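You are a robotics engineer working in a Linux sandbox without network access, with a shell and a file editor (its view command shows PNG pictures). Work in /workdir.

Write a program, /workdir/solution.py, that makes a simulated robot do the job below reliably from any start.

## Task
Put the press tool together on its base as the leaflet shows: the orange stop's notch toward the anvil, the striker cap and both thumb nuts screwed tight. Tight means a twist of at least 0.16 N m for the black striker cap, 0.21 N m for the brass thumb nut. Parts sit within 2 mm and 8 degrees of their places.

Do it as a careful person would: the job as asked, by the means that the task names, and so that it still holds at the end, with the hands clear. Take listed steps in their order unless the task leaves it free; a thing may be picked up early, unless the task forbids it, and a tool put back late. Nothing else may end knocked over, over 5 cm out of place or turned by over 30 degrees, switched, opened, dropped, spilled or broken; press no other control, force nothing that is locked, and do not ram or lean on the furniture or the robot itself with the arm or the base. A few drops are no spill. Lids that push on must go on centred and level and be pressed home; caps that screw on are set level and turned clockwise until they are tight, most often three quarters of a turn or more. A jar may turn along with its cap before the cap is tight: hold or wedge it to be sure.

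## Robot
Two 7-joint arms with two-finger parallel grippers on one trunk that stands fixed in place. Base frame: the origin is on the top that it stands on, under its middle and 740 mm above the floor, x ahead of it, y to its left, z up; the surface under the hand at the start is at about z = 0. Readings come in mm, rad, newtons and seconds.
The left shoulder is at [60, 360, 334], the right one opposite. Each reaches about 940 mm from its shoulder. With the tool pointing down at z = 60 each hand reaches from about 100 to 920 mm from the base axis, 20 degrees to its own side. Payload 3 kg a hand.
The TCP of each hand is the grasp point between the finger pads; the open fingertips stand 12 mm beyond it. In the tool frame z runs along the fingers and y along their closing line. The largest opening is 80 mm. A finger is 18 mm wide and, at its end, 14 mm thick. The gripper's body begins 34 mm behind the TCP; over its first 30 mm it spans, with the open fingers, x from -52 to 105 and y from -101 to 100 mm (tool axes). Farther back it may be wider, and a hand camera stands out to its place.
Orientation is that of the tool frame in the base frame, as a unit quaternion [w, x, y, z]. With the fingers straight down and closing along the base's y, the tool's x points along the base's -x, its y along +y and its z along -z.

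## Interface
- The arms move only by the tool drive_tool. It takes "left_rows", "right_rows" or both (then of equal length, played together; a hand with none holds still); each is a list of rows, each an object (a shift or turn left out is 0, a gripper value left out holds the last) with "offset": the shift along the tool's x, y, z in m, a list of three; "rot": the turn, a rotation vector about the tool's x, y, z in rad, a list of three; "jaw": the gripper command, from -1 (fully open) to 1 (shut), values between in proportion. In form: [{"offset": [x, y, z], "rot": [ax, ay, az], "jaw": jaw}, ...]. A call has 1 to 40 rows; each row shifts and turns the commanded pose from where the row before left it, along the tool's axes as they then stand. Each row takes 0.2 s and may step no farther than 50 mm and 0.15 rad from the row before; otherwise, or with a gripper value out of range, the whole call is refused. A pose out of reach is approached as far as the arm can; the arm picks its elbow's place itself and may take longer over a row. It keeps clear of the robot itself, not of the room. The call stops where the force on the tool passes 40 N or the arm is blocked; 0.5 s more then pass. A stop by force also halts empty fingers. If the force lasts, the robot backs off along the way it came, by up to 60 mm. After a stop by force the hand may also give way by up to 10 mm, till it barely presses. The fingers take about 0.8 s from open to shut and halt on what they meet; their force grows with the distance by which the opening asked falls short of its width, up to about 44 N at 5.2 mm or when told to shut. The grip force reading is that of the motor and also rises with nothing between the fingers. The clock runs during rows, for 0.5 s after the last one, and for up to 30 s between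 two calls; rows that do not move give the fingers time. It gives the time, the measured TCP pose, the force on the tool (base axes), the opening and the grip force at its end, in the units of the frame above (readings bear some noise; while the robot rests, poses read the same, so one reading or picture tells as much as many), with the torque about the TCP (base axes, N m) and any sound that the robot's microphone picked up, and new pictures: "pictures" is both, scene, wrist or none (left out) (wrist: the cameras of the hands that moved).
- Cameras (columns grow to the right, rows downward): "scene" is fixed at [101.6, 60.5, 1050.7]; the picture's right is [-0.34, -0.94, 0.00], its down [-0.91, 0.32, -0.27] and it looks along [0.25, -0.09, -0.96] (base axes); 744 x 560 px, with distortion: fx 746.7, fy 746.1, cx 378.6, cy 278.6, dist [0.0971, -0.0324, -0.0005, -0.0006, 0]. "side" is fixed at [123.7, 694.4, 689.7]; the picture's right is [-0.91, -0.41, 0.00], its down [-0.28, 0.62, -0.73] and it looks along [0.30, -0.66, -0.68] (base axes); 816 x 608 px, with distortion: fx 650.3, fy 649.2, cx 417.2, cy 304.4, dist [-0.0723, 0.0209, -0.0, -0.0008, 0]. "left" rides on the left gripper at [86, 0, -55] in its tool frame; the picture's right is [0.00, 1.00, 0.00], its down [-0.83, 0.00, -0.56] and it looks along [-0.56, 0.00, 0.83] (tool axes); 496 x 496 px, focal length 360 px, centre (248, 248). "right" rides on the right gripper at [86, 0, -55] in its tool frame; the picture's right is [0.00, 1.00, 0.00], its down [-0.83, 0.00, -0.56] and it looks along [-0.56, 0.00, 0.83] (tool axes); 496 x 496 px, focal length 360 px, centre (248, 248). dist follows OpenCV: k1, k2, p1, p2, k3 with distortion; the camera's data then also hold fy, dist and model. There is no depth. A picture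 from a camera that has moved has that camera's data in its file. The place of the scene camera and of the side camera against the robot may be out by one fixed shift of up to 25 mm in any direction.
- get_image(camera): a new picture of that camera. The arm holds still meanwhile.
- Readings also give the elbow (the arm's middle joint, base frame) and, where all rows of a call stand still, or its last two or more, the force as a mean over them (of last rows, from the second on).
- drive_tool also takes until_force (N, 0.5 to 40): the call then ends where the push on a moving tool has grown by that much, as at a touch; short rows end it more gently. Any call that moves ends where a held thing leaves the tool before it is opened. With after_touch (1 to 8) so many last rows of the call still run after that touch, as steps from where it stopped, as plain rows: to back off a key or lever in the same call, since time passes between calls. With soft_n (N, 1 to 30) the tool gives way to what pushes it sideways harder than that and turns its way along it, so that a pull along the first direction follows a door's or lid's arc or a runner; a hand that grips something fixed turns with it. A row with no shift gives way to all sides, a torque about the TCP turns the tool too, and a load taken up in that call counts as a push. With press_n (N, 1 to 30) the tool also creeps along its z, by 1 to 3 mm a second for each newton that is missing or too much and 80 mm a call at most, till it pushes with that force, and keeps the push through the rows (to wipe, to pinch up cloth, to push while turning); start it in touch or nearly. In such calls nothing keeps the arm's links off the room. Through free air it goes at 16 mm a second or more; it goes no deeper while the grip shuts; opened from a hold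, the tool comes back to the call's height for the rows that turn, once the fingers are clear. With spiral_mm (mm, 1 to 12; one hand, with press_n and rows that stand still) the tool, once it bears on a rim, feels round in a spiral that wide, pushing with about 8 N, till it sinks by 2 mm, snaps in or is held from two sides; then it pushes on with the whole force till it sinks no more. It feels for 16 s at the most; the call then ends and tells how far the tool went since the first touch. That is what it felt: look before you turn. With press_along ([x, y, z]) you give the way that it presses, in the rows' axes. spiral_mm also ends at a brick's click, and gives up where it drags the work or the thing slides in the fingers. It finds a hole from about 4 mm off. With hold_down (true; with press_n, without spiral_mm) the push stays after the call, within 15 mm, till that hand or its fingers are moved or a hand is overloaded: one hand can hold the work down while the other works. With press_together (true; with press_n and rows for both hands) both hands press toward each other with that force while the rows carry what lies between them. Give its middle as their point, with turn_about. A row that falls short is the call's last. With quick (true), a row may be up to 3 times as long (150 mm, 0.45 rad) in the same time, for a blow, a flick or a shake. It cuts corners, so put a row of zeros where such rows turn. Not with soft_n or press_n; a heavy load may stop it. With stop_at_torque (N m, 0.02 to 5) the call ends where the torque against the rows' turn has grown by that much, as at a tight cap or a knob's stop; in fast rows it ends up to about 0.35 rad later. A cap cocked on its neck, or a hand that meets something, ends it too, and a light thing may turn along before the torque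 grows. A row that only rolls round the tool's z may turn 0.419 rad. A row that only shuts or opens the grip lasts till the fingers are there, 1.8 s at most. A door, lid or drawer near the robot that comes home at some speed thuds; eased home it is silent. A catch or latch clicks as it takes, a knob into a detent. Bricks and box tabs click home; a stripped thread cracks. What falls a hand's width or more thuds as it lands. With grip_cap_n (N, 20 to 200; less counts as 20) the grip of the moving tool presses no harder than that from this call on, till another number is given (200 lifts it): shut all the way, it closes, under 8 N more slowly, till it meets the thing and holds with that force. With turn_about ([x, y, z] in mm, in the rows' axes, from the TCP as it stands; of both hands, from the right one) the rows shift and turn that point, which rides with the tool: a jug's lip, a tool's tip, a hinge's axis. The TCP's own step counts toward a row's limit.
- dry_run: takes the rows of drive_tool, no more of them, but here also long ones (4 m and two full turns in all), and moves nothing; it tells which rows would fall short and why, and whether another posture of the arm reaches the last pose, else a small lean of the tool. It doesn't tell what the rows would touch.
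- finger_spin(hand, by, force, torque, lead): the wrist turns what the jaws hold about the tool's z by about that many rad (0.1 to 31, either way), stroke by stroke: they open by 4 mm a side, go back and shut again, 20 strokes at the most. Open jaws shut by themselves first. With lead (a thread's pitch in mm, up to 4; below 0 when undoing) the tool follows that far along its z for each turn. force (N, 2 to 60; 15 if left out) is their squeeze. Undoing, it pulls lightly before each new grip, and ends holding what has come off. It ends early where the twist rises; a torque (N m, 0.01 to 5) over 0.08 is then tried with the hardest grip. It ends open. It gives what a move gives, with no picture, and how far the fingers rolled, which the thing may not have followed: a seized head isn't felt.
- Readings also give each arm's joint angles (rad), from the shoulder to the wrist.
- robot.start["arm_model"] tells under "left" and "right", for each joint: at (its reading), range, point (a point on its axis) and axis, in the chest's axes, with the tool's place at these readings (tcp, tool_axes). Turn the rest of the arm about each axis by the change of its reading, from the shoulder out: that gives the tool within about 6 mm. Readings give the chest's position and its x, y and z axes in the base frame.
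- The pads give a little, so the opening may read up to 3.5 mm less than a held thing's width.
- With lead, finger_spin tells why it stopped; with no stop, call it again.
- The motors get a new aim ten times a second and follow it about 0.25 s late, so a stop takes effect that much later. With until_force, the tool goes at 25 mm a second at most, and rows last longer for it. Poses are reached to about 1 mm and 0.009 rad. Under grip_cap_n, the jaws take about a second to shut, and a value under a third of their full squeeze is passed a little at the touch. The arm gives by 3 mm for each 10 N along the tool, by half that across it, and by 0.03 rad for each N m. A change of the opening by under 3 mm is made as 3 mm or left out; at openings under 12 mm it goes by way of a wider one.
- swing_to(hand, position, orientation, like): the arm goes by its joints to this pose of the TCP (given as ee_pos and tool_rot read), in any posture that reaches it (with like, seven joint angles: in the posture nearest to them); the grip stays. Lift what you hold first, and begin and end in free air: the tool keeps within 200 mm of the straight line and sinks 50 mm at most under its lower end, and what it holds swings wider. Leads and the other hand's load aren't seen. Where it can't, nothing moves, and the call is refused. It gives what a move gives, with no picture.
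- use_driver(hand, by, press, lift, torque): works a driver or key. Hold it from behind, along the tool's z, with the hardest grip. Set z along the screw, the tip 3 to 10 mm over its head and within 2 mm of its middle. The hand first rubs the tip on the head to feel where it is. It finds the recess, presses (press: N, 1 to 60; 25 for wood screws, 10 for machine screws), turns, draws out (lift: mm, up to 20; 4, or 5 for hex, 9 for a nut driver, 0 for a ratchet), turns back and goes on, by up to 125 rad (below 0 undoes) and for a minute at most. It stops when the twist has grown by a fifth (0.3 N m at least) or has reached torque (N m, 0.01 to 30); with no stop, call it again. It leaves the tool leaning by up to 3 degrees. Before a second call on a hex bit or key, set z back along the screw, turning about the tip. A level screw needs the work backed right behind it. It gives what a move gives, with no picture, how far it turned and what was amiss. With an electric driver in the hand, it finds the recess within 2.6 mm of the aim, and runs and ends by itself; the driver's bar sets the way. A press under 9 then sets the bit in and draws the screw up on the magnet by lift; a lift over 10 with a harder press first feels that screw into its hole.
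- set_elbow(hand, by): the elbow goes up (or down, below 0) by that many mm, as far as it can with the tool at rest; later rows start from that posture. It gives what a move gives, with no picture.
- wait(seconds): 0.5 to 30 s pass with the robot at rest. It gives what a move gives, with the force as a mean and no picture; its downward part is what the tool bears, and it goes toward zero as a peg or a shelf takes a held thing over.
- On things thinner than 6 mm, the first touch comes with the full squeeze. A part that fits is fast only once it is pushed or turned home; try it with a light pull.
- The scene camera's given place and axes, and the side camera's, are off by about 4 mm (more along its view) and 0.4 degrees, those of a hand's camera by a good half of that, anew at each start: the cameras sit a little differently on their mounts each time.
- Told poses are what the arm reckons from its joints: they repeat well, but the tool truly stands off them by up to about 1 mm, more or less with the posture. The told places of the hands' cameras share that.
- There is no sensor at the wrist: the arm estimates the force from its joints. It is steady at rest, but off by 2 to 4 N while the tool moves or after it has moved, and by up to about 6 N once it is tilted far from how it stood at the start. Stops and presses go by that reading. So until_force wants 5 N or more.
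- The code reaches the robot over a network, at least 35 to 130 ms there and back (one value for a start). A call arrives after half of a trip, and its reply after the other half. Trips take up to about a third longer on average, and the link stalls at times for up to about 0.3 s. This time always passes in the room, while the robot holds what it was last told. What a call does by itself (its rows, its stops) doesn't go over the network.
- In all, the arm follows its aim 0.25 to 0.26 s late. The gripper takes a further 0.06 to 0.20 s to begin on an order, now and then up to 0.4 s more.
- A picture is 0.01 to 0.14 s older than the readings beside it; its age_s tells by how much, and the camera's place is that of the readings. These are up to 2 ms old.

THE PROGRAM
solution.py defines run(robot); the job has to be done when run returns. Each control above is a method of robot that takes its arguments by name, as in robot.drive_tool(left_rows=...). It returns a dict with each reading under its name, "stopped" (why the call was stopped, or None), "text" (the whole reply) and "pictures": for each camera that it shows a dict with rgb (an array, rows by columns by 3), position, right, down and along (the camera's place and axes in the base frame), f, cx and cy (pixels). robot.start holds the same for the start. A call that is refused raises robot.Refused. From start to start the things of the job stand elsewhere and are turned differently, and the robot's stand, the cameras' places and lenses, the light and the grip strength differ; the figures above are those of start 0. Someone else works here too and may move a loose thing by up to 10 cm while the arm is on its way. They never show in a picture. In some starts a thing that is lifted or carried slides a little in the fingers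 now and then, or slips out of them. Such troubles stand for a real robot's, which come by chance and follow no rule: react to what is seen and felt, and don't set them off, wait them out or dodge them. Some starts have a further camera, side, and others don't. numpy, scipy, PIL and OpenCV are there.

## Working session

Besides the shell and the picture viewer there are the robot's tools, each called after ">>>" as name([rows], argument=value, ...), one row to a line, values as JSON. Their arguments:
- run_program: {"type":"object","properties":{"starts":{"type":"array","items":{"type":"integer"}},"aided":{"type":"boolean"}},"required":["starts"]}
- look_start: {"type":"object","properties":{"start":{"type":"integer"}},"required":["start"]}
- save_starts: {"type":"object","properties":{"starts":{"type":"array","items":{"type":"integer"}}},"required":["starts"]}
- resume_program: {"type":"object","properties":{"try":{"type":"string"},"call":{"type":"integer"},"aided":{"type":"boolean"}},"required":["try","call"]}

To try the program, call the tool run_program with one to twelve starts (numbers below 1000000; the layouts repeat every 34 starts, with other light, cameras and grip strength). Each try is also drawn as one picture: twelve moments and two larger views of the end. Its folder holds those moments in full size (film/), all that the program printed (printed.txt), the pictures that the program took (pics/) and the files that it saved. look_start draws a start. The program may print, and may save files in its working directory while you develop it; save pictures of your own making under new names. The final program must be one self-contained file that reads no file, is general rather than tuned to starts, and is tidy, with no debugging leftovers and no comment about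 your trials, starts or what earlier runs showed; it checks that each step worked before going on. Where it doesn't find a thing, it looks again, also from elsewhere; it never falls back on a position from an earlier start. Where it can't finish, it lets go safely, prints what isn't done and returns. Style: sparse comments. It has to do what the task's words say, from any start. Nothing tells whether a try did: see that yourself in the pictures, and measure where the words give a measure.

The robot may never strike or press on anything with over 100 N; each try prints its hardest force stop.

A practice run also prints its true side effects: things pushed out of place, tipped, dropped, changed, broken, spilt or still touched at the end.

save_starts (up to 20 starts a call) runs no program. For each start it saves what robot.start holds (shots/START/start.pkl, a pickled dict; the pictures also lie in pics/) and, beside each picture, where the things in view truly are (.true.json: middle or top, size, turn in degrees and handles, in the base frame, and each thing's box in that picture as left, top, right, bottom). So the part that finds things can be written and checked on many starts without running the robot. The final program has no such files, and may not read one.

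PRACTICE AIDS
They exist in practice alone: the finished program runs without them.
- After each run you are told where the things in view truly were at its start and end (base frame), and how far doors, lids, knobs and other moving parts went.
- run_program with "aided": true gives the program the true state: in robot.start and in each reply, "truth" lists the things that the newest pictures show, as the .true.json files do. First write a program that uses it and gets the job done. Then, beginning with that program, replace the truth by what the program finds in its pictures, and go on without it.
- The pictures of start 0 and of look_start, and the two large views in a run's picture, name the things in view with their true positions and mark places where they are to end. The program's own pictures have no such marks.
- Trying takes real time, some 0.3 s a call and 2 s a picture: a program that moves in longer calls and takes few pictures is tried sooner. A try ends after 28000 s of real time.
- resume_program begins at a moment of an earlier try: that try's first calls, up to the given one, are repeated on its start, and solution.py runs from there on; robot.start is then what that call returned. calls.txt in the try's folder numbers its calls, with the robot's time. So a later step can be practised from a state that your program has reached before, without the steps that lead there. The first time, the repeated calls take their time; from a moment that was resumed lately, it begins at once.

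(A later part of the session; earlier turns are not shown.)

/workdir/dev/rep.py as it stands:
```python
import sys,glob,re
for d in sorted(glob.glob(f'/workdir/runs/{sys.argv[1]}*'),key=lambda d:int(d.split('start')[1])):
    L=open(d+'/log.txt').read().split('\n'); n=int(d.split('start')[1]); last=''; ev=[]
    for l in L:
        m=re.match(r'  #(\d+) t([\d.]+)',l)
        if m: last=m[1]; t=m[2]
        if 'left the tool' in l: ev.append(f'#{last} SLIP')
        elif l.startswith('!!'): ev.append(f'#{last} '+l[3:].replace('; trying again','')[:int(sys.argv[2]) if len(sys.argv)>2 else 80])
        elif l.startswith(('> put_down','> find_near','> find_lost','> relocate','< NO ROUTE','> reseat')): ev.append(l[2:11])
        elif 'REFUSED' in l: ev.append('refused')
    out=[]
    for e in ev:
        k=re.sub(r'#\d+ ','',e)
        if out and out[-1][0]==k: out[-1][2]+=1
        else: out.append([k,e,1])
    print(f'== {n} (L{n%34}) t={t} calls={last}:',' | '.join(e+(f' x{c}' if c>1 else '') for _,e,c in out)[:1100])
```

>>> run_program(starts=[342,343,344,345,346,347], aided=true)

```text
start 342: the program ran to its end; ended at 1721 s after 1084 calls; force stops 0; side effects: none; picture: runs/038_start342/film.png
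truly, at the start (base frame, mm): press tool base middle [352.0, -446.0, 61.0], turned -84.0 degrees; brass anvil middle [383.0, -632.0, 11.0], turned -88.0 degrees; steel dowel middle [335.0, -699.0, 23.0], turned -115.0 degrees; steel dowel middle [319.0, -736.0, 23.0], turned -115.0 degrees; orange back stop middle [461.0, -294.0, 6.0], turned 58.0 degrees; black stop collar middle [210.0, -375.0, 13.0], turned -154.0 degrees; blue die spring middle [134.0, -632.0, 16.0], turned -75.0 degrees; black stop collar middle [469.0, -589.0, 13.0], turned 97.0 degrees; blue die spring middle [465.0, -402.0, 16.0], turned -81.0 degrees; silver stripper plate middle [237.0, -140.0, 18.0], turned -88.0 degrees; red top plate middle [410.0, -269.0, 18.0], turned 174.0 degrees; steel punch middle [105.0, -743.0, 34.0], turned 52.0 degrees; black striker cap middle [486.0, -724.0, 16.0], turned -35.0 degrees; brass thumb nut middle [133.0, -456.0, 8.0], turned -130.0 degrees; brass thumb nut middle [220.0, -446.0, 8.0], turned -27.0 degrees; yellow flat plunger middle [368.0, 37.0, 21.0], turned -90.0 degrees
truly, at the end (base frame, mm): press tool base middle [352.0, -446.0, 61.0], turned -84.0 degrees; brass anvil middle [352.0, -446.0, 25.0], turned 87.0 degrees; steel dowel middle [384.0, -418.0, 31.0], turned -53.0 degrees; steel dowel middle [390.0, -466.0, 31.0], turned -68.0 degrees; orange back stop middle [385.0, -442.0, 30.0], turned -83.0 degrees; black stop collar middle [345.0, -386.0, 37.0], turned -133.0 degrees; black stop collar middle [358.0, -506.0, 37.0], turned 89.0 degrees; blue die spring middle [344.0, -386.0, 74.0], turned 164.0 degrees; silver stripper plate middle [352.0, -446.0, 54.0], turned 96.0 degrees; red top plate middle [351.0, -445.0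, 100.0], turned -84.0 degrees; black striker cap middle [351.0, -445.0, 120.0], turned 91.0 degrees; brass thumb nut middle [345.0, -386.0, 112.0], turned -81.0 degrees; brass thumb nut middle [358.0, -505.0, 112.0], turned 174.0 degrees
The press tool is together.

start 343: the program ran to its end; ended at 743 s after 361 calls; force stops 0; side effects: none; picture: runs/038_start343/film.png
truly, at the start (base frame, mm): press tool base middle [306.0, 30.0, 61.0], turned -89.0 degrees; brass anvil middle [76.0, -118.0, 11.0], turned 47.0 degrees; steel dowel middle [466.0, -138.0, 23.0], turned -86.0 degrees; steel dowel middle [469.0, -178.0, 23.0], turned -86.0 degrees; orange back stop middle [108.0, 178.0, 6.0], turned -173.0 degrees; black stop collar middle [157.0, -261.0, 13.0], turned -48.0 degrees; blue die spring middle [343.0, 185.0, 16.0], turned 134.0 degrees; black stop collar middle [368.0, -115.0, 13.0], turned 102.0 degrees; blue die spring middle [150.0, -28.0, 16.0], turned 58.0 degrees; silver stripper plate middle [379.0, 365.0, 18.0], turned -97.0 degrees; red top plate middle [506.0, 415.0, 20.0], turned 96.0 degrees; steel punch middle [342.0, -223.0, 34.0], turned -20.0 degrees; black striker cap middle [217.0, -120.0, 16.0], turned -135.0 degrees; brass thumb nut middle [277.0, -203.0, 8.0], turned 173.0 degrees; brass thumb nut middle [404.0, 113.0, 8.0], turned 47.0 degrees; press tool leaflet middle [610.0, 58.0, 133.0], turned -90.0 degrees
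truly, at the end (base frame, mm): press tool base middle [306.0, 30.0, 61.0], turned -89.0 degrees; brass anvil middle [306.0, 30.0, 25.0], turned 154.0 degrees; steel dowel middle [341.0, 55.0, 31.0], turned -133.0 degrees; steel dowel middle [343.0, 7.0, 31.0], turned -73.0 degrees; orange back stop middle [340.0, 31.0, 30.0], turned -88.0 degrees; black stop collar middle [308.0, -29.0, 37.0], turned -137.0 degrees; blue die spring middle [305.0, 90.0, 74.0], turned 128.0 degrees; black stop collar middle [304.0, 90.0, 37.0], turned 133.0 degrees; blue die spring middle [308.0, -30.0, 74.0], turned 56.0 degrees; silver stripper plate middle [306.0, 30.0, 54.0], turned -89.0 degrees; red top plate middle [306.0, 30.0, 100.0], turned -89.0 degrees; steel punch middle [306.0, 31.0, 86.0], turned -48.0 degrees; black striker cap middle [452.0, -204.0, 18.0], turned 34.0 degrees; brass thumb nut middle [277.0, -203.0, 8.0], turned 173.0 degrees; brass thumb nut middle [404.0, 113.0, 8.0], turned 47.0 degrees
Giving up: the cap was not found
Not done: cap, nut, nut

start 344: the program ran to its end; ended at 1208 s after 725 calls; force stops 0; side effects: none; picture: runs/038_start344/film.png
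truly, at the start (base frame, mm): press tool base middle [265.0, 12.0, 61.0], turned -90.0 degrees; brass anvil middle [329.0, -138.0, 11.0], turned 170.0 degrees; steel dowel middle [335.0, -313.0, 23.0], turned -60.0 degrees; steel dowel middle [355.0, -347.0, 23.0], turned -60.0 degrees; orange back stop middle [379.0, -48.0, 6.0], turned 61.0 degrees; black stop collar middle [316.0, 202.0, 13.0], turned 45.0 degrees; blue die spring middle [80.0, -100.0, 16.0], turned 139.0 degrees; black stop collar middle [162.0, -78.0, 13.0], turned 53.0 degrees; blue die spring middle [407.0, 110.0, 16.0], turned -154.0 degrees; silver stripper plate middle [221.0, 298.0, 18.0], turned -79.0 degrees; red top plate middle [133.0, 148.0, 10.0], turned -11.0 degrees; steel punch middle [141.0, -281.0, 34.0], turned -73.0 degrees; black striker cap middle [346.0, -227.0, 16.0], turned -111.0 degrees; brass thumb nut middle [184.0, -162.0, 8.0], turned -137.0 degrees; brass thumb nut middle [273.0, -176.0, 8.0], turned 167.0 degrees; press tool leaflet middle [550.0, -61.0, 133.0], turned -91.0 degrees
truly, at the end (base frame, mm): press tool base middle [264.0, 12.0, 61.0], turned -89.0 degrees; brass anvil middle [264.0, 13.0, 25.0], turned -159.0 degrees; steel dowel middle [300.0, 37.0, 31.0], turned 31.0 degrees; steel dowel middle [300.0, -11.0, 31.0], turned -44.0 degrees; orange back stop middle [298.0, 12.0, 30.0], turned -89.0 degrees; black stop collar middle [263.0, 72.0, 37.0], turned 45.0 degrees; blue die spring middle [265.0, -47.0, 74.0], turned -146.0 degrees; black stop collar middle [265.0, -48.0, 37.0], turned 98.0 degrees; blue die spring middle [263.0, 73.0, 74.0], turned -153.0 degrees; silver stripper plate middle [265.0, 12.0, 54.0], turned 91.0 degrees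; red top plate middle [264.0, 13.0, 100.0], turned -90.0 degrees; steel punch middle [264.0, 13.0, 85.0], turned -73.0 degrees; black striker cap middle [264.0, 13.0, 120.0], turned -80.0 degrees; brass thumb nut middle [264.0, 72.0, 112.0], turned -82.0 degrees; brass thumb nut middle [91.0, 50.0, 15.0], turned -147.0 degrees
Giving up: the nut was not found
Not done: nut

start 345: the program ran to its end; ended at 1508 s after 916 calls; force stops 0; side effects: none; picture: runs/038_start345/film.png
truly, at the start (base frame, mm): press tool base middle [306.0, 27.0, 61.0], turned 79.0 degrees; brass anvil middle [290.0, 192.0, 11.0], turned -178.0 degrees; steel dowel middle [442.0, -175.0, 23.0], turned -104.0 degrees; steel dowel middle [433.0, -214.0, 23.0], turned -104.0 degrees; orange back stop middle [117.0, 133.0, 6.0], turned -7.0 degrees; black stop collar middle [578.0, -361.0, 13.0], turned 62.0 degrees; blue die spring middle [190.0, 55.0, 16.0], turned 15.0 degrees; black stop collar middle [224.0, -191.0, 13.0], turned 83.0 degrees; blue die spring middle [411.0, -92.0, 16.0], turned 5.0 degrees; silver stripper plate middle [261.0, 383.0, 18.0], turned -98.0 degrees; red top plate middle [462.0, 129.0, 10.0], turned 98.0 degrees; steel punch middle [179.0, -281.0, 34.0], turned 165.0 degrees; black striker cap middle [288.0, -141.0, 16.0], turned 134.0 degrees; brass thumb nut middle [429.0, -8.0, 8.0], turned -145.0 degrees; brass thumb nut middle [358.0, -348.0, 8.0], turned 99.0 degrees; press tool leaflet middle [626.0, 41.0, 133.0], turned -89.0 degrees
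truly, at the end (base frame, mm): press tool base middle [306.0, 28.0, 61.0], turned 79.0 degrees; brass anvil middle [305.0, 28.0, 25.0], turned 171.0 degrees; steel dowel middle [266.0, 11.0, 31.0], turned -133.0 degrees; steel dowel middle [275.0, 58.0, 31.0], turned -67.0 degrees; orange back stop middle [273.0, 35.0, 30.0], turned 80.0 degrees; black stop collar middle [317.0, 87.0, 37.0], turned 132.0 degrees; blue die spring middle [316.0, 87.0, 74.0], turned 5.0 degrees; black stop collar middle [294.0, -31.0, 37.0], turned 118.0 degrees; blue die spring middle [294.0, -32.0, 74.0], turned 24.0 degrees; silver stripper plate middle [306.0, 28.0, 54.0], turned 80.0 degrees; red top plate middle [306.0, 27.0, 100.0], turned 79.0 degrees; black striker cap middle [306.0, 27.0, 120.0], turned 15.0 degrees; brass thumb nut middle [295.0, -31.0, 112.0], turned 57.0 degrees; brass thumb nut middle [317.0, 87.0, 112.0], turned 134.0 degrees
The press tool is together.

start 346: the program ran to its end; ended at 1248 s after 829 calls; force stops 0; side effects: none; picture: runs/038_start346/film.png
truly, at the start (base frame, mm): press tool base middle [293.0, -200.0, 61.0], turned 179.0 degrees; brass anvil middle [257.0, -42.0, 11.0], turned 67.0 degrees; steel dowel middle [388.0, -367.0, 23.0], turned -77.0 degrees; steel dowel middle [397.0, -406.0, 23.0], turned -77.0 degrees; orange back stop middle [330.0, 39.0, 6.0], turned 56.0 degrees; black stop collar middle [355.0, -83.0, 13.0], turned 4.0 degrees; blue die spring middle [454.0, -237.0, 16.0], turned -44.0 degrees; black stop collar middle [149.0, 46.0, 13.0], turned 138.0 degrees; blue die spring middle [314.0, -371.0, 16.0], turned 89.0 degrees; silver stripper plate middle [236.0, 267.0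, 18.0], turned -99.0 degrees; red top plate middle [408.0, 282.0, 19.0], turned 158.0 degrees; steel punch middle [502.0, -258.0, 34.0], turned 169.0 degrees; black striker cap middle [273.0, -434.0, 16.0], turned 154.0 degrees; brass thumb nut middle [211.0, -376.0, 8.0], turned 98.0 degrees; brass thumb nut middle [146.0, -82.0, 8.0], turned 113.0 degrees; press tool leaflet middle [616.0, 7.0, 133.0], turned -94.0 degrees
truly, at the end (base frame, mm): press tool base middle [293.0, -200.0, 61.0], turned 179.0 degrees; brass anvil middle [293.0, -200.0, 25.0], turned 81.0 degrees; steel dowel middle [316.0, -236.0, 31.0], turned -60.0 degrees; steel dowel middle [268.0, -235.0, 31.0], turned 149.0 degrees; orange back stop middle [293.0, -234.0, 30.0], turned 179.0 degrees; black stop collar middle [353.0, -201.0, 37.0], turned 2.0 degrees; blue die spring middle [353.0, -201.0, 74.0], turned -39.0 degrees; black stop collar middle [233.0, -199.0, 37.0], turned 121.0 degrees; blue die spring middle [233.0, -198.0, 74.0], turned 95.0 degrees; silver stripper plate middle [293.0, -200.0, 54.0], turned 179.0 degrees; red top plate middle [293.0, -200.0, 100.0], turned -2.0 degrees; steel punch middle [293.0, -200.0, 85.0], turned 172.0 degrees; black striker cap middle [293.0, -200.0, 120.0], turned -130.0 degrees; brass thumb nut middle [353.0, -201.0, 112.0], turned -168.0 degrees; brass thumb nut middle [233.0, -199.0, 112.0], turned -83.0 degrees
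The press tool is together.

start 347: the program ran to its end; ended at 1523 s after 901 calls; force stops 0; side effects: none; picture: runs/038_start347/film.png
truly, at the start (base frame, mm): press tool base middle [341.0, 59.0, 61.0], turned 152.0 degrees; brass anvil middle [180.0, 76.0, 11.0], turned 139.0 degrees; steel dowel middle [358.0, -254.0, 23.0], turned -94.0 degrees; steel dowel middle [355.0, -294.0, 23.0], turned -94.0 degrees; orange back stop middle [220.0, -88.0, 6.0], turned 42.0 degrees; black stop collar middle [419.0, -112.0, 13.0], turned 21.0 degrees; blue die spring middle [90.0, -185.0, 16.0], turned 24.0 degrees; black stop collar middle [157.0, -19.0, 13.0], turned -174.0 degrees; blue die spring middle [447.0, -413.0, 16.0], turned 98.0 degrees; silver stripper plate middle [234.0, 315.0, 18.0], turned -92.0 degrees; red top plate middle [382.0, 294.0, 24.0], turned 70.0 degrees; steel punch middle [155.0, -266.0, 34.0], turned -75.0 degrees; black striker cap middle [541.0, -252.0, 16.0], turned 131.0 degrees; brass thumb nut middle [89.0, 55.0, 8.0], turned -8.0 degrees; brass thumb nut middle [340.0, -148.0, 8.0], turned -25.0 degrees; press tool leaflet middle [599.0, 55.0, 133.0], turned -99.0 degrees
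truly, at the end (base frame, mm): press tool base middle [341.0, 59.0, 61.0], turned 152.0 degrees; brass anvil middle [340.0, 59.0, 25.0], turned 95.0 degrees; steel dowel middle [345.0, 16.0, 31.0], turned -149.0 degrees; steel dowel middle [303.0, 39.0, 31.0], turned -88.0 degrees; orange back stop middle [325.0, 30.0, 30.0], turned 152.0 degrees; black stop collar middle [393.0, 31.0, 37.0], turned 38.0 degrees; blue die spring middle [394.0, 32.0, 74.0], turned 115.0 degrees; black stop collar middle [288.0, 88.0, 37.0], turned 174.0 degrees; blue die spring middle [288.0, 87.0, 74.0], turned 175.0 degrees; silver stripper plate middle [341.0, 59.0, 54.0], turned -28.0 degrees; red top plate middle [341.0, 59.0, 100.0], turned -28.0 degrees; steel punch middle [341.0, 59.0, 85.0], turned 179.0 degrees; black striker cap middle [341.0, 59.0, 120.0], turned -167.0 degrees; brass thumb nut middle [394.0, 31.0, 112.0], turned -73.0 degrees; brass thumb nut middle [288.0, 87.0, 112.0], turned 8.0 degrees
The press tool is together.
```

```bash
cd /workdir && python3 dev/rep.py 038 170 | head -150
```

```text
== 342 (L2) t=1721.4 calls=1084: put_down  | #131 SLIP | #131 the stop is not in the fingers | find_lost | #235 SLIP x2 | find_lost | #308 the plate has tipped in the fingers | put_down  | find_near x2 | #392 SLIP x2 | find_lost | put_down  x2 | #455 SLIP | #455 the cap is not in the fingers | find_lost | put_down  | #511 dropped on purpose | #518 the cap is not on its seat | #543 dropped on purpose | #550 the cap is not on its seat | #688 dropped on purpose | find_lost | #719 dropped on purpose x2 | #935 the nut is not on its seat | find_lost | put_down  | #1084 The press tool is together.
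== 343 (L3) t=743.2 calls=361: #262 dropped on purpose | find_lost | find_near | #288 no hand can take the cap | find_near | #297 no hand can take the cap | find_lost | #359 Giving up: the cap was not found | #361 Not done: cap, nut, nut
== 344 (L4) t=1207.8 calls=725: find_near | #295 dropped on purpose | find_lost | #330 dropped on purpose x2 | find_lost | #445 dropped on purpose | #454 the nut is not on its seat | find_lost | put_down  x2 | find_near | refused x16 | #668 no hand can take the nut | find_near | #677 no hand can take the nut | find_lost | #723 Giving up: the nut was not found | #725 Not done: nut
== 345 (L5) t=1508.0 calls=916: #264 the plate has tipped in the fingers | put_down  | #327 dropped on purpose | find_lost | #362 dropped on purpose | #370 the cap is not on its seat | find_lost | put_down  x3 | #498 dropped on purpose | #506 the cap is not on its seat | #596 dropped on purpose | find_lost | #629 dropped on purpose x2 | #752 the nut is not on its seat | find_lost | #916 The press tool is together.
== 346 (L6) t=1248.2 calls=829: #166 SLIP x2 | find_lost | #244 SLIP x2 | find_lost | #311 dropped on purpose | find_lost | put_down  | #372 dropped on purpose x2 | find_lost | #493 SLIP | #493 the nut is not in the fingers | find_lost | put_down  | #551 dropped on purpose | put_down  | #722 dropped on purpose | #829 The press tool is together.
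== 347 (L7) t=1523.3 calls=901: find_near | NO ROUTE  x2 | #323 dropped on purpose | find_lost | put_down  x3 | #434 dropped on purpose | #443 the cap is not on its seat | #467 dropped on purpose x2 | find_lost | #603 dropped on purpose | put_down  x2 | #783 dropped on purpose | #901 The press tool is together.
```

```bash
cd /workdir && cat src/00_head.py src/70_job.py
```

```text
"""Puts the press tool together on its base, in the leaflet's order.

Lengths are in mm and angles in rad, in the robot's base frame unless a name says otherwise.
"""
import collections
import contextlib
import copy
import functools
import heapq
import itertools

import cv2
import numpy as np
from scipy import fft
from scipy.spatial.transform import Rotation

UP = np.array([0.0, 0.0, 1.0])
TOOL_DOWN = np.diag([-1.0, 1.0, -1.0])


class Trouble(Exception):
    """A step that did not work out."""


class Hopeless(Exception):
    """A step that is not worth another try."""


def vec(*values):
    return np.array(values, float)


def unit(v):
    return v / np.maximum(np.linalg.norm(v, axis=-1, keepdims=True), 1e-9)


def wrap(angle, period=2 * np.pi):
    return (angle + period / 2) % period - period / 2


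def ramp(values, zero, one):
    return np.clip((values - zero) / (one - zero), 0, 1)


def axis_turn(angle, i, j):
    angle = np.asarray(angle, float)
    rot = np.zeros(angle.shape + (3, 3))
    rot[..., 3 - i - j, 3 - i - j] = 1
    rot[..., i, i] = rot[..., j, j] = np.cos(angle)
    rot[..., j, i] = np.sin(angle)
    rot[..., i, j] = -rot[..., j, i]
    return rot


def rot_x(angle):
    return axis_turn(angle, 1, 2)


def rot_y(angle):
    return axis_turn(angle, 2, 0)


def rot_z(angle):
    return axis_turn(angle, 0, 1)


def from_rotvec(v):
    return Rotation.from_rotvec(v).as_matrix()


def to_rotvec(rot):
    return Rotation.from_matrix(rot).as_rotvec()


def apply(rot, v):
    return (rot @ np.asarray(v, float)[..., None])[..., 0]


class Pose:
    """A place and a turn; `a @ b` chains poses and `a(points)` carries points out of a's frame."""

    def __init__(self, pos=(0, 0, 0), rot=None):
        self.pos = np.array(pos, float)
        self.rot = np.eye(3) if rot is None else np.array(rot, float)

    def __matmul__(self, other):
        return Pose(self(other.pos), self.rot @ other.rot)

    def __call__(self, points):
        return np.asarray(points, float) @ self.rot.T + self.pos

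    def inverse(self):
        return Pose(-self.rot.T @ self.pos, self.rot.T)

    def moved(self, shift):
        return Pose(self.pos + shift, self.rot)

    def toward(self, other, share):
        turn = from_rotvec(share * to_rotvec(self.rot.T @ other.rot))
        return Pose(self.pos + share * (other.pos - self.pos), self.rot @ turn)

    def apart(self, other):
        """Distance and angle to another pose."""
        return np.linalg.norm(other.pos - self.pos), np.linalg.norm(to_rotvec(self.rot.T @ other.rot))

    @property
    def yaw(self):
        return np.arctan2(self.rot[1, 0], self.rot[0, 0])

    @property
    def tilt(self):
        return np.arccos(np.clip(self.rot[2, 2], -1, 1))


def flat_pose(x, y, z=0.0, yaw=0.0):
    return Pose((x, y, z), rot_z(yaw))


# ---------------------------------------------------------------- the job

THREAD_LEAD = 1.5 / (2 * np.pi)
FAILURES = (Trouble, Hopeless, ValueError)


class Job:
    """Brings the parts to their seats one by one, looking before and after each move."""

    def __init__(self, rig):
        self.rig, self.room = rig, rig.room
        self.seats = leaflet_seats()
        self.setbacks = collections.Counter()
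        self.lost_at, self.mistaken = {}, []

    # ---- knowing where things are

    @property
    def base(self):
        return self.room.of("base")[0]

    def seated(self):
        return [seat.part for seat in self.seats if seat.part]

    def loose(self, *kinds):
        return [t for t in self.room.things if t.kind in kinds and t not in self.seated()]

    def unaccounted(self):
        wanted = collections.Counter(kind for group in STOCK for kind in group)
        wanted.subtract(t.kind for t in self.room.things + [hand.load for hand in self.rig.hands] if t)
        return +wanted

    def missing(self):
        return set(self.unaccounted()) - {"rack"}

    def view(self, picture, thing):
        """A picture in which all else near the thing only hides it."""
        near = [t for t in self.room.things if t is not thing and t.kind != "clutter" and t.distance(thing.middle) < 220]
        return picture.without(*near)

    def gone(self, pictures):
        """The loose things that the pictures fail to show where they were; dowels are too slim to tell."""
        things = self.loose("block", *GRIPS.keys() - {"dowel"})
        shares = [tint_shares(t.kind, t.pose, [self.view(p, t) for p in pictures if p.overlooks(t.middle)]) for t in things]
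        return [t for t, (tinted, _, views) in zip(things, shares) if views > 0.6 and tinted < 0.2]

    def forget(self, *things):
        self.room.things = [t for t in self.room.things if t not in things]

    def lose(self, *things):
        """Forgets things that have to be found anew; the block and the dowels in it go together."""
        for block in self.loose("block"):
            group = [block] + [t for t in self.loose("dowel") if block.distance(t.pose.pos) < -block.doubt - 2]
            if set(group) & set(things):
                self.forget(*group)
        self.forget(*things)
        self.lost_at.update({t.kind: t.middle for t in things if t.kind in FALLS and not t.lie})

    def take_stock(self):
        pictures = survey(self.rig)
        for leaflet in leaflets(self.room, pictures):
            self.room.things += [Thing("leaflet", leaflet.pose, 12.0), leaflet_stand(leaflet)]
        inventory(self.room, pictures, self.unaccounted())
        self.room.things += clutter(self.room, pictures)
        for plate in self.loose(*PLATES):
            self.inspect(plate)
        for shift in (0, 110, -110):
            if self.missing():
                self.search(sweep(self.rig, shift) if shift else pictures)
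        if not self.room.of("base"):
            raise Trouble("the base was not found")
        self.base.doubt = 1.0

    def inspect(self, part):
        """Looks at a part from several sides, as one view hardly tells how it lies; forgets it if it isn't there."""
        turns = (0, 2.1, -2.1) if part.kind in FALLS else (1.57, -1.57)
        pictures = [p for turn in turns for p in self.rig.look_at(part.middle, 290, part.pose.yaw + turn)]
        views = [self.view(p, part) for p in pictures]
        if not views and not part.lie:
            return
        if part.kind in FALLS:
            others, middle = [t for t in self.room.things if t is not part], part.middle[:2]
            guesses = [part] + [t for p in pictures[:2]
                                for t in fallen_sightings(part.kind, p, middle - 45, middle + 45, self.room, others)[:6]]
            tries = [Sighting(part.kind, t.pose, views, 3.0) for t in guesses if views]
            seen = max(tries, key=lambda t: t.merit, default=None)
        else:
            seen = plate_sighting(part.kind, part.pose, views, 8.0)
        if seen and seen.score > 0.3 and (part.kind not in PINS or seen.fit.share > 0.43):
            part.pose, part.doubt = seen.pose, 2.0
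        elif part.kind in FALLS or seen.score < 0.2:
            self.forget(part)
            self.mistaken.append(part)

    def search(self, pictures):
        """Looks for what is missing, also where only clutter was made out, and checks each find from close by."""
        for _ in range(4):
            boxes, mistakes = self.room.of("clutter"), len(self.mistaken)
            self.lose(*boxes, *self.gone(pictures))
            known, views = list(self.room.things), [p.without(*self.mistaken) for p in pictures]
            inventory(self.room, views, self.unaccounted())
            self.room.things += [box for box in boxes if all(box.distance(t.middle) > 0 for t in self.loose(*GRIPS))]
            known += self.room.of("dowel")
            for kind in sorted(self.missing() & set(FALLS) & set(self.lost_at)):
                self.room.things += self.fallen(kind, views)[:1]
            for part in self.loose(*GRIPS):
                if part not in known:
                    self.inspect(part)
            if len(self.mistaken) == mistakes:
                break

    def fallen(self, kind, pictures):
        """Sightings of a dropped part, the likeliest first; it can lie on another thing only where it fell."""
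        spot = self.lost_at[kind] * (1, 1, 0)
        areas = [(p, *shown_area(self.room, [p])) for p in pictures]
        areas += [(p, spot[:2] - 45, spot[:2] + 45) for p in pictures if p.overlooks(spot)]
        tries = [t for area in areas for t in fallen_sightings(kind, *area, self.room, self.room.things) if t.score > 0.25]
        away = {t: np.linalg.norm(t.foot - spot) / 140 for t in tries}
        return sorted((t for t in tries if t.foot[2] < 1 or away[t] < 1), key=lambda t: -t.merit / np.hypot(1, away[t]))

    def find_near(self, spot):
        """Looks for what is missing round the spot where it was last."""
        for distance, bearing in ((330, None), (400, 2.1), (400, -2.1)):
            self.search(self.rig.look_at(spot * (1, 1, 0), distance, bearing))
            if not self.missing():
                break

    def find_base(self, picture):
        """Refits the base, and with it all that is seated; False if the picture doesn't show it where it was."""
        base = self.base
        seen = Sighting("base", base.pose, [self.view(picture, base)], 5.0, on_table(base.shape, base.pose, 3.0))
        found = seen.fit.share > 0.45 and seen.fit.share * seen.fit.count > 15
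        if found:
            self.move_base(seen.pose)
        return found

    def move_base(self, pose):
        for part in self.seated():
            part.pose = pose @ self.base.pose.inverse() @ part.pose
        self.base.pose, self.base.doubt = pose, 1.0

    def relocate_base(self):
        mine = [self.base] + self.seated()
        for bearing in (None, 2.1, -2.1):
            pictures = [p.without(*(t for t in self.room.things if t not in mine))
                        for p in self.rig.look_at(self.base.pose.pos, 420, bearing)]
            tries = []
            for guess in candidates("base", pictures, self.base.pose.pos[:2] - 130, self.base.pose.pos[:2] + 130, 3):
                for pose in (guess, guess @ flat_pose(0, 0, 0, np.pi)):
                    stack = [Thing(seat.kind, pose @ seat.pose) for seat in self.seats if seat.part]
                    tries += [Sighting("base", pose, [p.without(*stack)], 12.0) for p in pictures]
            best = max(tries, key=lambda t: t.score, default=None)
            if best and best.score > 0.4:
                return self.move_base(best.pose)
        raise Trouble("the base was not found again")

    def find_part(self, picture, part, closely=False):
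        """Refits a loose part; False if its place is in view and it isn't there."""
        pictures = [self.view(picture, part)]
        if closely:
            seen = close_sighting(part, pictures[0])
        elif part.kind in PLATES:
            seen = plate_sighting(part.kind, part.pose, pictures, 8.0)
        else:
            seen = Sighting(part.kind, part.pose, pictures, 4.0 if part.kind == "dowel" else 7.0)
        outlined = seen.fit.share > 0.55 and seen.cover > 0.5
        there = outlined or seen.score > (0.15 if part.lie else 0.25)
        if there:
            part.pose, part.doubt = seen.pose, 1.0
        return there or seen.cover < 0.25 or self.in_pocket(part, pictures)

    def in_pocket(self, part, pictures):
        """Whether this is the anvil in its pocket, going by colour alone: it can jam aslant there."""
        home = self.base.pose @ self.seats[0].pose
        return part.kind == "anvil" and home.apart(part.pose)[0] < 15 and tint_shares(part.kind, home, pictures)[0] > 0.55

    def find_load(self, hand, picture):
        """Refits the held part. A plate that has tipped, or isn't made out, is to be put down and gripped anew."""
        self.check_hold(hand)
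        load, seen = hand.load, held_sighting(hand.load, picture.without(*self.seated()))
        if seen.fit.share > 0.45:
            load.pose = picture.tool.inverse() @ seen.pose
        unsure = seen.fit.share <= 0.45 and self.setbacks[load.kind, "regripped"] < 2
        if load.kind in PLATES and (unsure or load.ideal.pose.apart(load.pose)[1] > 0.12):
            self.setbacks.update([(load.kind, "regripped"), (hand, load.grip)])
            self.setbacks[load] = 2
            raise Trouble(f"the {load.kind} has tipped in the fingers")

    def find_cocked(self, part):
        """Refits a part that may hang aslant on its seat; False if it isn't seen there."""
        views = [self.view(p, part) for turn in (0, 2.1) for p in self.rig.look_at(part.middle, 250, part.pose.yaw + turn)]
        free = freedoms(4 * np.eye(3), 0.2 * np.eye(3))
        tries = [Sighting(part.kind, part.pose @ Pose(z * UP, from_rotvec(tip)), views, 5.0, free)
                 for tip in grid(0.25, 0.25) for z in (0, 6) if views]
        seen = max(tries, key=lambda t: t.score, default=None)
        found = bool(seen) and seen.score > 0.5
        if found:
            part.pose = seen.pose
        return found

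    def height_over_seat(self, pictures, seat, expected):
        """How far over its seat the part is seen, trying the expected height first; None if it isn't seen."""
        pictures = [self.view(p, seat.part) for p in pictures]
        home = self.base.pose @ seat.pose
        free = freedoms(np.diag([0.7, 0.7, 2.0]), [] if seat.part.shape.round else 0.02 * np.eye(3))
        tries = [Sighting(seat.kind, home.moved(middle * UP), pictures, spread, free, [UP])
                 for middle, spread in ((expected, 2.0), (seat.depth / 2, seat.depth / 2 + 3))]
        best = tries[1] if tries[1].fit.share > tries[0].fit.share + 0.1 else tries[0]
        return (best.pose.pos - home.pos)[2] if best.fit.share > 0.35 and best.tinted > 0.3 else None

    # ---- picking and setting down

    def holder(self):
        return next((hand for hand in self.rig.hands if hand.load), None)

    def check_hold(self, hand):
        if not hand.holds(hand.load.width):
            raise Trouble(f"the {hand.load.kind} is not in the fingers")

    def best_pick(self, part, grips, onward, first=False):
        """The cheapest leg and grip for a part after which `onward(hand, load)` finds a leg too."""
        best, limit = None, np.inf
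        options = [(grip.cost + 2.5 * self.setbacks[hand, grip], hand, grip) for grip in grips for hand in self.rig.hands]
        options.sort(key=lambda option: (option[0], np.linalg.norm(option[1].arm.shoulder - part.pose.pos)))
        for cost, hand, grip in options:
            pick = cost + 2.5 < limit and plan_pick(self.rig, hand, part, grip, limit - cost - 1)
            later = pick and onward(hand, Load(part.kind, grip.tool.inverse(), grip))
            if later and cost + pick.cost + later.cost < limit:
                best, limit = (pick, grip, later), 0 if first else cost + pick.cost + later.cost
        return best

    def direct_pick(self, part, seat):
        onward = functools.partial(plan_place, self.rig, base=self.base, seat=seat, skip=[part])
< truncated lines 352-379 >
...nned = leg.hand, part.pose
        self.setbacks[hand, grip] += 1
        hand.set_jaws(leg.gap)
        self.rig.go(hand, leg.q, [later.q])
        picture = hand.picture()
        there = self.find_part(picture, part)
        shifted = [] if self.setbacks[part.kind, "shifted"] > 1 else self.gone([picture])
        if there and not shifted and np.all(np.less(planned.apart(part.pose), (7, 0.1))):
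            poses = [part.pose @ planned.inverse() @ pose for pose in leg.poses]
            hand.must_move(*poses[:-1])
            stopped = hand.move(poses[-1], until_force=12)
            there = self.find_part(hand.picture(), part, closely=True)
            if there and not stopped:
                self.grasp(hand, part, grip, part.pose @ planned.inverse() @ leg.part)
            if hand.move(*poses[-2::-1]) and hand.load and hand.pose.pos[2] < poses[-1].pos[2] + 3:
                self.write_off(self.release(hand, leg.gap))
                raise Trouble(f"the {part.kind} did not come up")
            if stopped:
                raise Trouble(f"the fingers did not get round the {part.kind}: {stopped}")
        self.setbacks[hand, grip] -= 1
        if hand.load:
            self.check_hold(hand)
        elif shifted or not there:
            self.setbacks[part.kind, "shifted"] += 1
            self.setbacks[hand, grip] += 0.3
            self.lose(part, *shifted)
            self.find_near(part.pose.pos)

    def grasp(self, hand, part, grip, pose):
        hand.settle(pose @ grip.tool)
        held = grip.tool.inverse()
        off = hand.pose.inverse()(pose.pos) - held.pos
        hand.set_jaws(0)
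        hand.load = Load(part.kind, held.moved(off * (1, 0, 1)), grip)
        self.forget(part)

    def write_off(self, part):
        """Notes that a find can't be taken up; from the second time on it counts as a fixture."""
        self.setbacks[part.kind, "stuck"] += 1
        if self.setbacks[part.kind, "stuck"] > 1:
            part.kind = "fixture"

    def release(self, hand, gap):
        part = Thing(hand.load.kind, hand.pose @ hand.load.pose, 1.0)
        hand.set_jaws(gap)
        hand.load = None
        self.room.things.append(part)
        return part

    def put_down(self, hand):
        load = hand.load
        leg = self.rest_leg(hand, load) or self.rest_leg(hand, load.ideal)
        if not leg:
            raise Trouble(f"there is no place to put the {load.kind} down")
        self.rig.go(hand, leg.q)
        self.lost_at[load.kind] = leg.part.pos
        hand.must_move(*leg.poses[:-1])
        self.check_hold(hand)
        hand.move(leg.poses[-1], leg.poses[-1].moved(-(2 + load.grip.lift) * UP), until_force=7)
        part = self.release(hand, leg.gap)
        part.pose = leg.part
        hand.move(*leg.poses[-2::-1])
        self.inspect(part)

    def set_aside(self, part):
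        """Moves a part to a free spot; False if no hand can take it."""
        grips = grips_for(part) + (ASKEW_GRIPS if part.kind == "plate" and part.slant > 0.1 else [])
        plan = self.best_pick(part, grips, lambda hand, load: self.rest_leg(hand, load, [part]), first=True)
        if plan:
            self.pick(part, *plan)
            if self.holder():
                self.put_down(self.holder())
        return bool(plan)

    def fetch(self, seat):
        """Takes up a part for the seat, or does what brings that nearer."""
        parts = sorted(self.loose(seat.kind), key=lambda t: np.linalg.norm(t.pose.pos - self.base.pose(seat.pose.pos)))
        if not parts:
            self.find_lost(seat.kind, self.lost_at.get(seat.kind, self.base.middle))
            if not self.loose(seat.kind):
                raise Hopeless(f"the {seat.kind} was not found")
            return
        for part in parts:
            ring = part.pose(part.shape.corners * (0.7, 0.7, 1))
            above = np.concatenate([ring + height * UP for height in (4, 12, 20)])
            cover = [t for t in self.loose(*PLATES) if t is not part and t.distance(above).min() < -t.doubt]
            if cover and self.set_aside(cover[0]):
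                return
            plan = self.direct_pick(part, seat)
            if plan:
                return self.pick(part, *plan)
        neighbours = [t for t in self.loose(*GRIPS) if t not in parts and t.distance(parts[0].middle) < 110]
        if not any(map(self.set_aside, parts + sorted(neighbours, key=lambda t: t.distance(parts[0].middle)))):
            if parts[0].lie:
                self.write_off(parts[0])
            self.forget(*self.loose(seat.kind))
            self.find_near(parts[0].pose.pos)
            raise Trouble(f"no hand can take the {seat.kind}")

    def find_lost(self, kind, spot):
        """Looks for a part round the spot where it was lost, then all over the table."""
        self.lost_at[kind], self.mistaken = spot, []
        for distance, bearing in ((400, None), (400, 2.1), (400, -2.1), (300, 0.0)):
            if kind in self.missing():
                self.search(self.rig.look_at(spot * (1, 1, 0), distance, bearing))
        for shift in (0, 110):
            if kind in self.missing():
                self.search(sweep(self.rig, shift))

    # ---- assembling

    def deliver(self, hand, seat):
        """Brings the held part over its seat and lets it in."""
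        load, planned = hand.load, self.base.pose
        fit = self.setbacks[load] < 2 and load.kind == seat.kind and not load.grip.askew
        leg = fit and plan_place(self.rig, hand, load.as_planned(), self.base, seat)
        if not leg:
            return self.put_down(hand)
        self.setbacks[load] += 1
        held = load.as_planned().pose
        drop = (leg.poses[-1] @ held).pos[2] - leg.part.pos[2]
        self.setbacks[hand, load.grip] += 1
        self.rig.go(hand, leg.q)
        self.setbacks[hand, load.grip] -= 1
        picture = hand.picture()
        self.find_load(hand, picture)
        if np.any(np.greater(held.inverse().apart(load.pose.inverse()), (3.5, 0.12))):
            raise Trouble(f"the {load.kind} slid in the fingers")
        if not self.find_base(picture.without(Thing(load.kind, picture.tool @ load.pose))):
            return self.relocate_base()
        tool = self.base.pose @ planned.inverse() @ leg.part @ load.pose.inverse()
        hover, mouth = (tool.moved((seat.depth + height) * UP) for height in (HOVER, 4))
        hand.must_move(hover, mouth)
        aimed = load.pose
        self.find_load(hand, hand.picture())
        if np.any(np.greater(aimed.apart(load.pose), (2.5, 0.06))):
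            hand.must_move(hover)
            raise Trouble(f"the {load.kind} slid in the fingers")
        hand.settle(mouth, aimed.pos)
        self.check_hold(hand)
        if not self.insert(hand, tool.moved(drop * UP), to_touch=seat.torque or drop < 0.5):
            hand.move(Pose(hand.aim.pos * (1, 1, 0) + hover.pos[2] * UP, hand.aim.rot))
            raise Trouble(f"the {seat.kind} did not go in")
        self.check_hold(hand)
        seat.part = self.release(hand, leg.gap)
        seat.part.pose = (self.base.pose @ seat.pose).moved(seat.rest * UP)
        hand.move(hand.aim.moved(8 * UP), hover)
        self.confirm(seat, [hand.picture()])

    def insert(self, hand, goal, to_touch):
        """Lowers the load to a tool pose, feeling round for the hole if it catches on the way."""
        for attempt in range(4):
            left = hand.pose.pos[2] - goal.pos[2]
            hand.shift(-(left + 2.0 * to_touch) * UP, until_force=10)
            self.check_hold(hand)
            if hand.pose.pos[2] - goal.pos[2] < 2.5:
                return True
            before = hand.pose.pos[2]
            hand.drive([{}] * 3, press_n=12, spiral_mm=3, press_along=(-hand.pose.rot[2]).tolist())
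            if hand.pose.pos[2] - goal.pos[2] < 2.5:
                return True
            if before - hand.pose.pos[2] < 1.5:
                break
        return False

    def measure(self, seat, pictures, expected, tolerance):
        """How far a part is over its expected height, looking again from elsewhere if it seems off or isn't seen."""
        misses = []
        for turn in (0, -1.2, 1.9):
            if turn or not pictures:
                pictures = self.rig.look_at(seat.part.middle, 250, self.base.pose.yaw + (turn or -1.9))
            if pictures:
                self.find_base(pictures[0])
                height = self.height_over_seat(pictures, seat, expected)
                misses += [] if height is None else [height - expected]
            if misses and abs(misses[-1]) < tolerance:
                break
        return min(misses, key=abs, default=None)

    def confirm(self, seat, pictures):
        """Checks that a part is on its seat; if not, it counts as loose or as lost."""
        tolerance = 1.5 if seat.kind == "anvil" else 4.0
        miss = self.measure(seat, pictures, seat.rest, tolerance)
        if miss is None or abs(miss) > tolerance:
            part, seat.part = seat.part, None
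            print(f"the {seat.kind} is not on its seat; trying again")
            part.pose = part.pose.moved((miss or 0) * UP)
            if miss is None and seat.kind != "anvil" and not self.find_cocked(part):
                self.forget(part)
                self.find_lost(seat.kind, part.middle)

    def tighten(self, seat):
        """Turns a cap or nut clockwise, stroke by stroke, until it bears more than the twist asked for."""
        leg, stroke_angle = plan_turn(self.rig, seat.part)
        hand, planned, width = leg.hand, self.base.pose, GRIPS[seat.kind][0].width
        hand.set_jaws(leg.gap)
        self.rig.go(hand, leg.q)
        if not self.find_base(hand.picture()):
            return self.relocate_base()
        hover, tool, _ = (self.base.pose @ planned.inverse() @ pose for pose in leg.poses)
        hand.must_move(hover, tool.moved(18 * UP))
        hand.must_move(tool, until_force=12)
        hand.settle(tool)
        rise, tight = (seat.part.pose.pos - self.base.pose(seat.pose.pos))[2], False
        for _ in range(int(60 / stroke_angle)):
            hand.set_jaws(0)
            if not hand.holds(width):
                break
            start = hand.aim
            met = hand.turn(stroke_angle, min(rise, THREAD_LEAD * stroke_angle), stop_at_torque=0.3)
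            feed = min(rise, THREAD_LEAD * hand.aim.apart(start)[1])
            rise -= feed
            hand.set_jaws(leg.gap)
            hand.turn_back(start.moved(-feed * UP))
            if met or not feed:
                tight = self.twist_borne(hand, seat.torque + 0.25, min(stroke_angle, 0.85), leg.gap) > seat.torque + 0.08
                if tight:
                    break
                hand.turn_back(start.moved(-feed * UP))
        hand.set_jaws(leg.gap)
        hand.shift((hover.pos - tool.pos)[2] * UP)
        miss = self.measure(seat, [hand.picture()], 0.0, 2.0)
        seat.part.pose = (self.base.pose @ seat.pose).moved(max(miss or 0, 0) * UP)
        seat.tight = tight and (miss or 0) < 2.0
        if not seat.tight:
            if miss is None:
                self.confirm(seat, [])
            raise Trouble(f"the {seat.kind} did not come tight")

    def twist_borne(self, hand, torque, angle, gap):
        """Grips a screwed part, turns it on by small steps up to a torque, and tells what it bore.

        The torque reading wanders with the wrist's angle, so the measure is its drop as the fingers open.
        """
        hand.turn(0.05, 0)
        idle = hand.read("torque")[2]
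        hand.set_jaws(0)
        for _ in range(int(angle / 0.05) - 1):
            hand.turn(0.05, 0)
            if hand.read("torque")[2] - idle > torque:
                loaded = hand.read("torque")[2]
                hand.set_jaws(gap)
                return loaded - hand.read("torque")[2]
        hand.set_jaws(gap)
        return 0.0

    def recover(self, seat):
        """Gets the hands out of a step that went wrong, and looks for what slipped from them."""
        self.rig.call("wait", seconds=1.0)
        for hand in self.rig.hands:
            load, spot = hand.load, hand.pose.pos
            if load and not hand.holds(load.width):
                hand.set_jaws(0)
            for _ in range(2):
                if spot[2] > 150 or not hand.move(Pose(spot + 45 * UP, hand.aim.rot), until_force=20):
                    break
            if load and not hand.holds(load.width) and hand.gap > 5:
                load.width = hand.gap + 1.5
                self.setbacks[load] = 2
            elif load and not hand.holds(load.width):
                hand.load = None
                hand.set_jaws(OPEN)
                self.follow_slip(load.kind, Pose(spot, hand.pose.rot)(load.middle), seat)

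    def follow_slip(self, kind, spot, seat):
        """Looks for a part that slipped at a spot. Over its seat it may have gone in; the anvil is set anew even so."""
        home = (self.base.pose @ seat.pose).moved(seat.rest * UP)
        if kind != seat.kind or np.linalg.norm((spot - home.pos)[:2]) > 15:
            return self.find_lost(kind, spot)
        part = Thing(kind, home)
        self.room.things.append(part)
        if kind != "anvil":
            seat.part = part
            self.confirm(seat, [])

    def fill(self, seat):
        """Works at a seat until its part is in place."""
        troubled = False
        for _ in range(24):
            try:
                if troubled:
                    troubled = False
                    self.recover(seat)
                if seat.done:
                    return
                if seat.part:
                    self.tighten(seat)
                elif self.holder():
                    self.deliver(self.holder(), seat)
                else:
                    self.fetch(seat)
            except (Trouble, ValueError) as trouble:
                print(f"{trouble}; trying again")
                troubled = True
        if not seat.done:
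            raise Hopeless(f"the {seat.kind} could not be put in its place")

    def finish(self):
        """Leaves both hands empty and clear of the work."""
        for hand in self.rig.hands:
            with contextlib.suppress(*FAILURES):
                if hand.load:
                    self.put_down(hand)
            if hand.load:
                hand.shift(-hand.pose.pos[2] * UP, until_force=7)
                self.release(hand, OPEN)
                hand.shift(60 * UP)
            with contextlib.suppress(*FAILURES):
                if hand.pose.pos[2] < 400:
                    any(self.rig.swing(hand, q) for q in PARKED)


def run(robot):
    job = Job(Rig(robot))
    try:
        job.take_stock()
        for seat in job.seats:
            job.fill(seat)
    except FAILURES as reason:
        print(f"Giving up: {reason}")
    job.finish()
    undone = [seat.kind for seat in job.seats if not seat.done]
    print("Not done: " + ", ".join(undone) if undone else "The press tool is together.")
```

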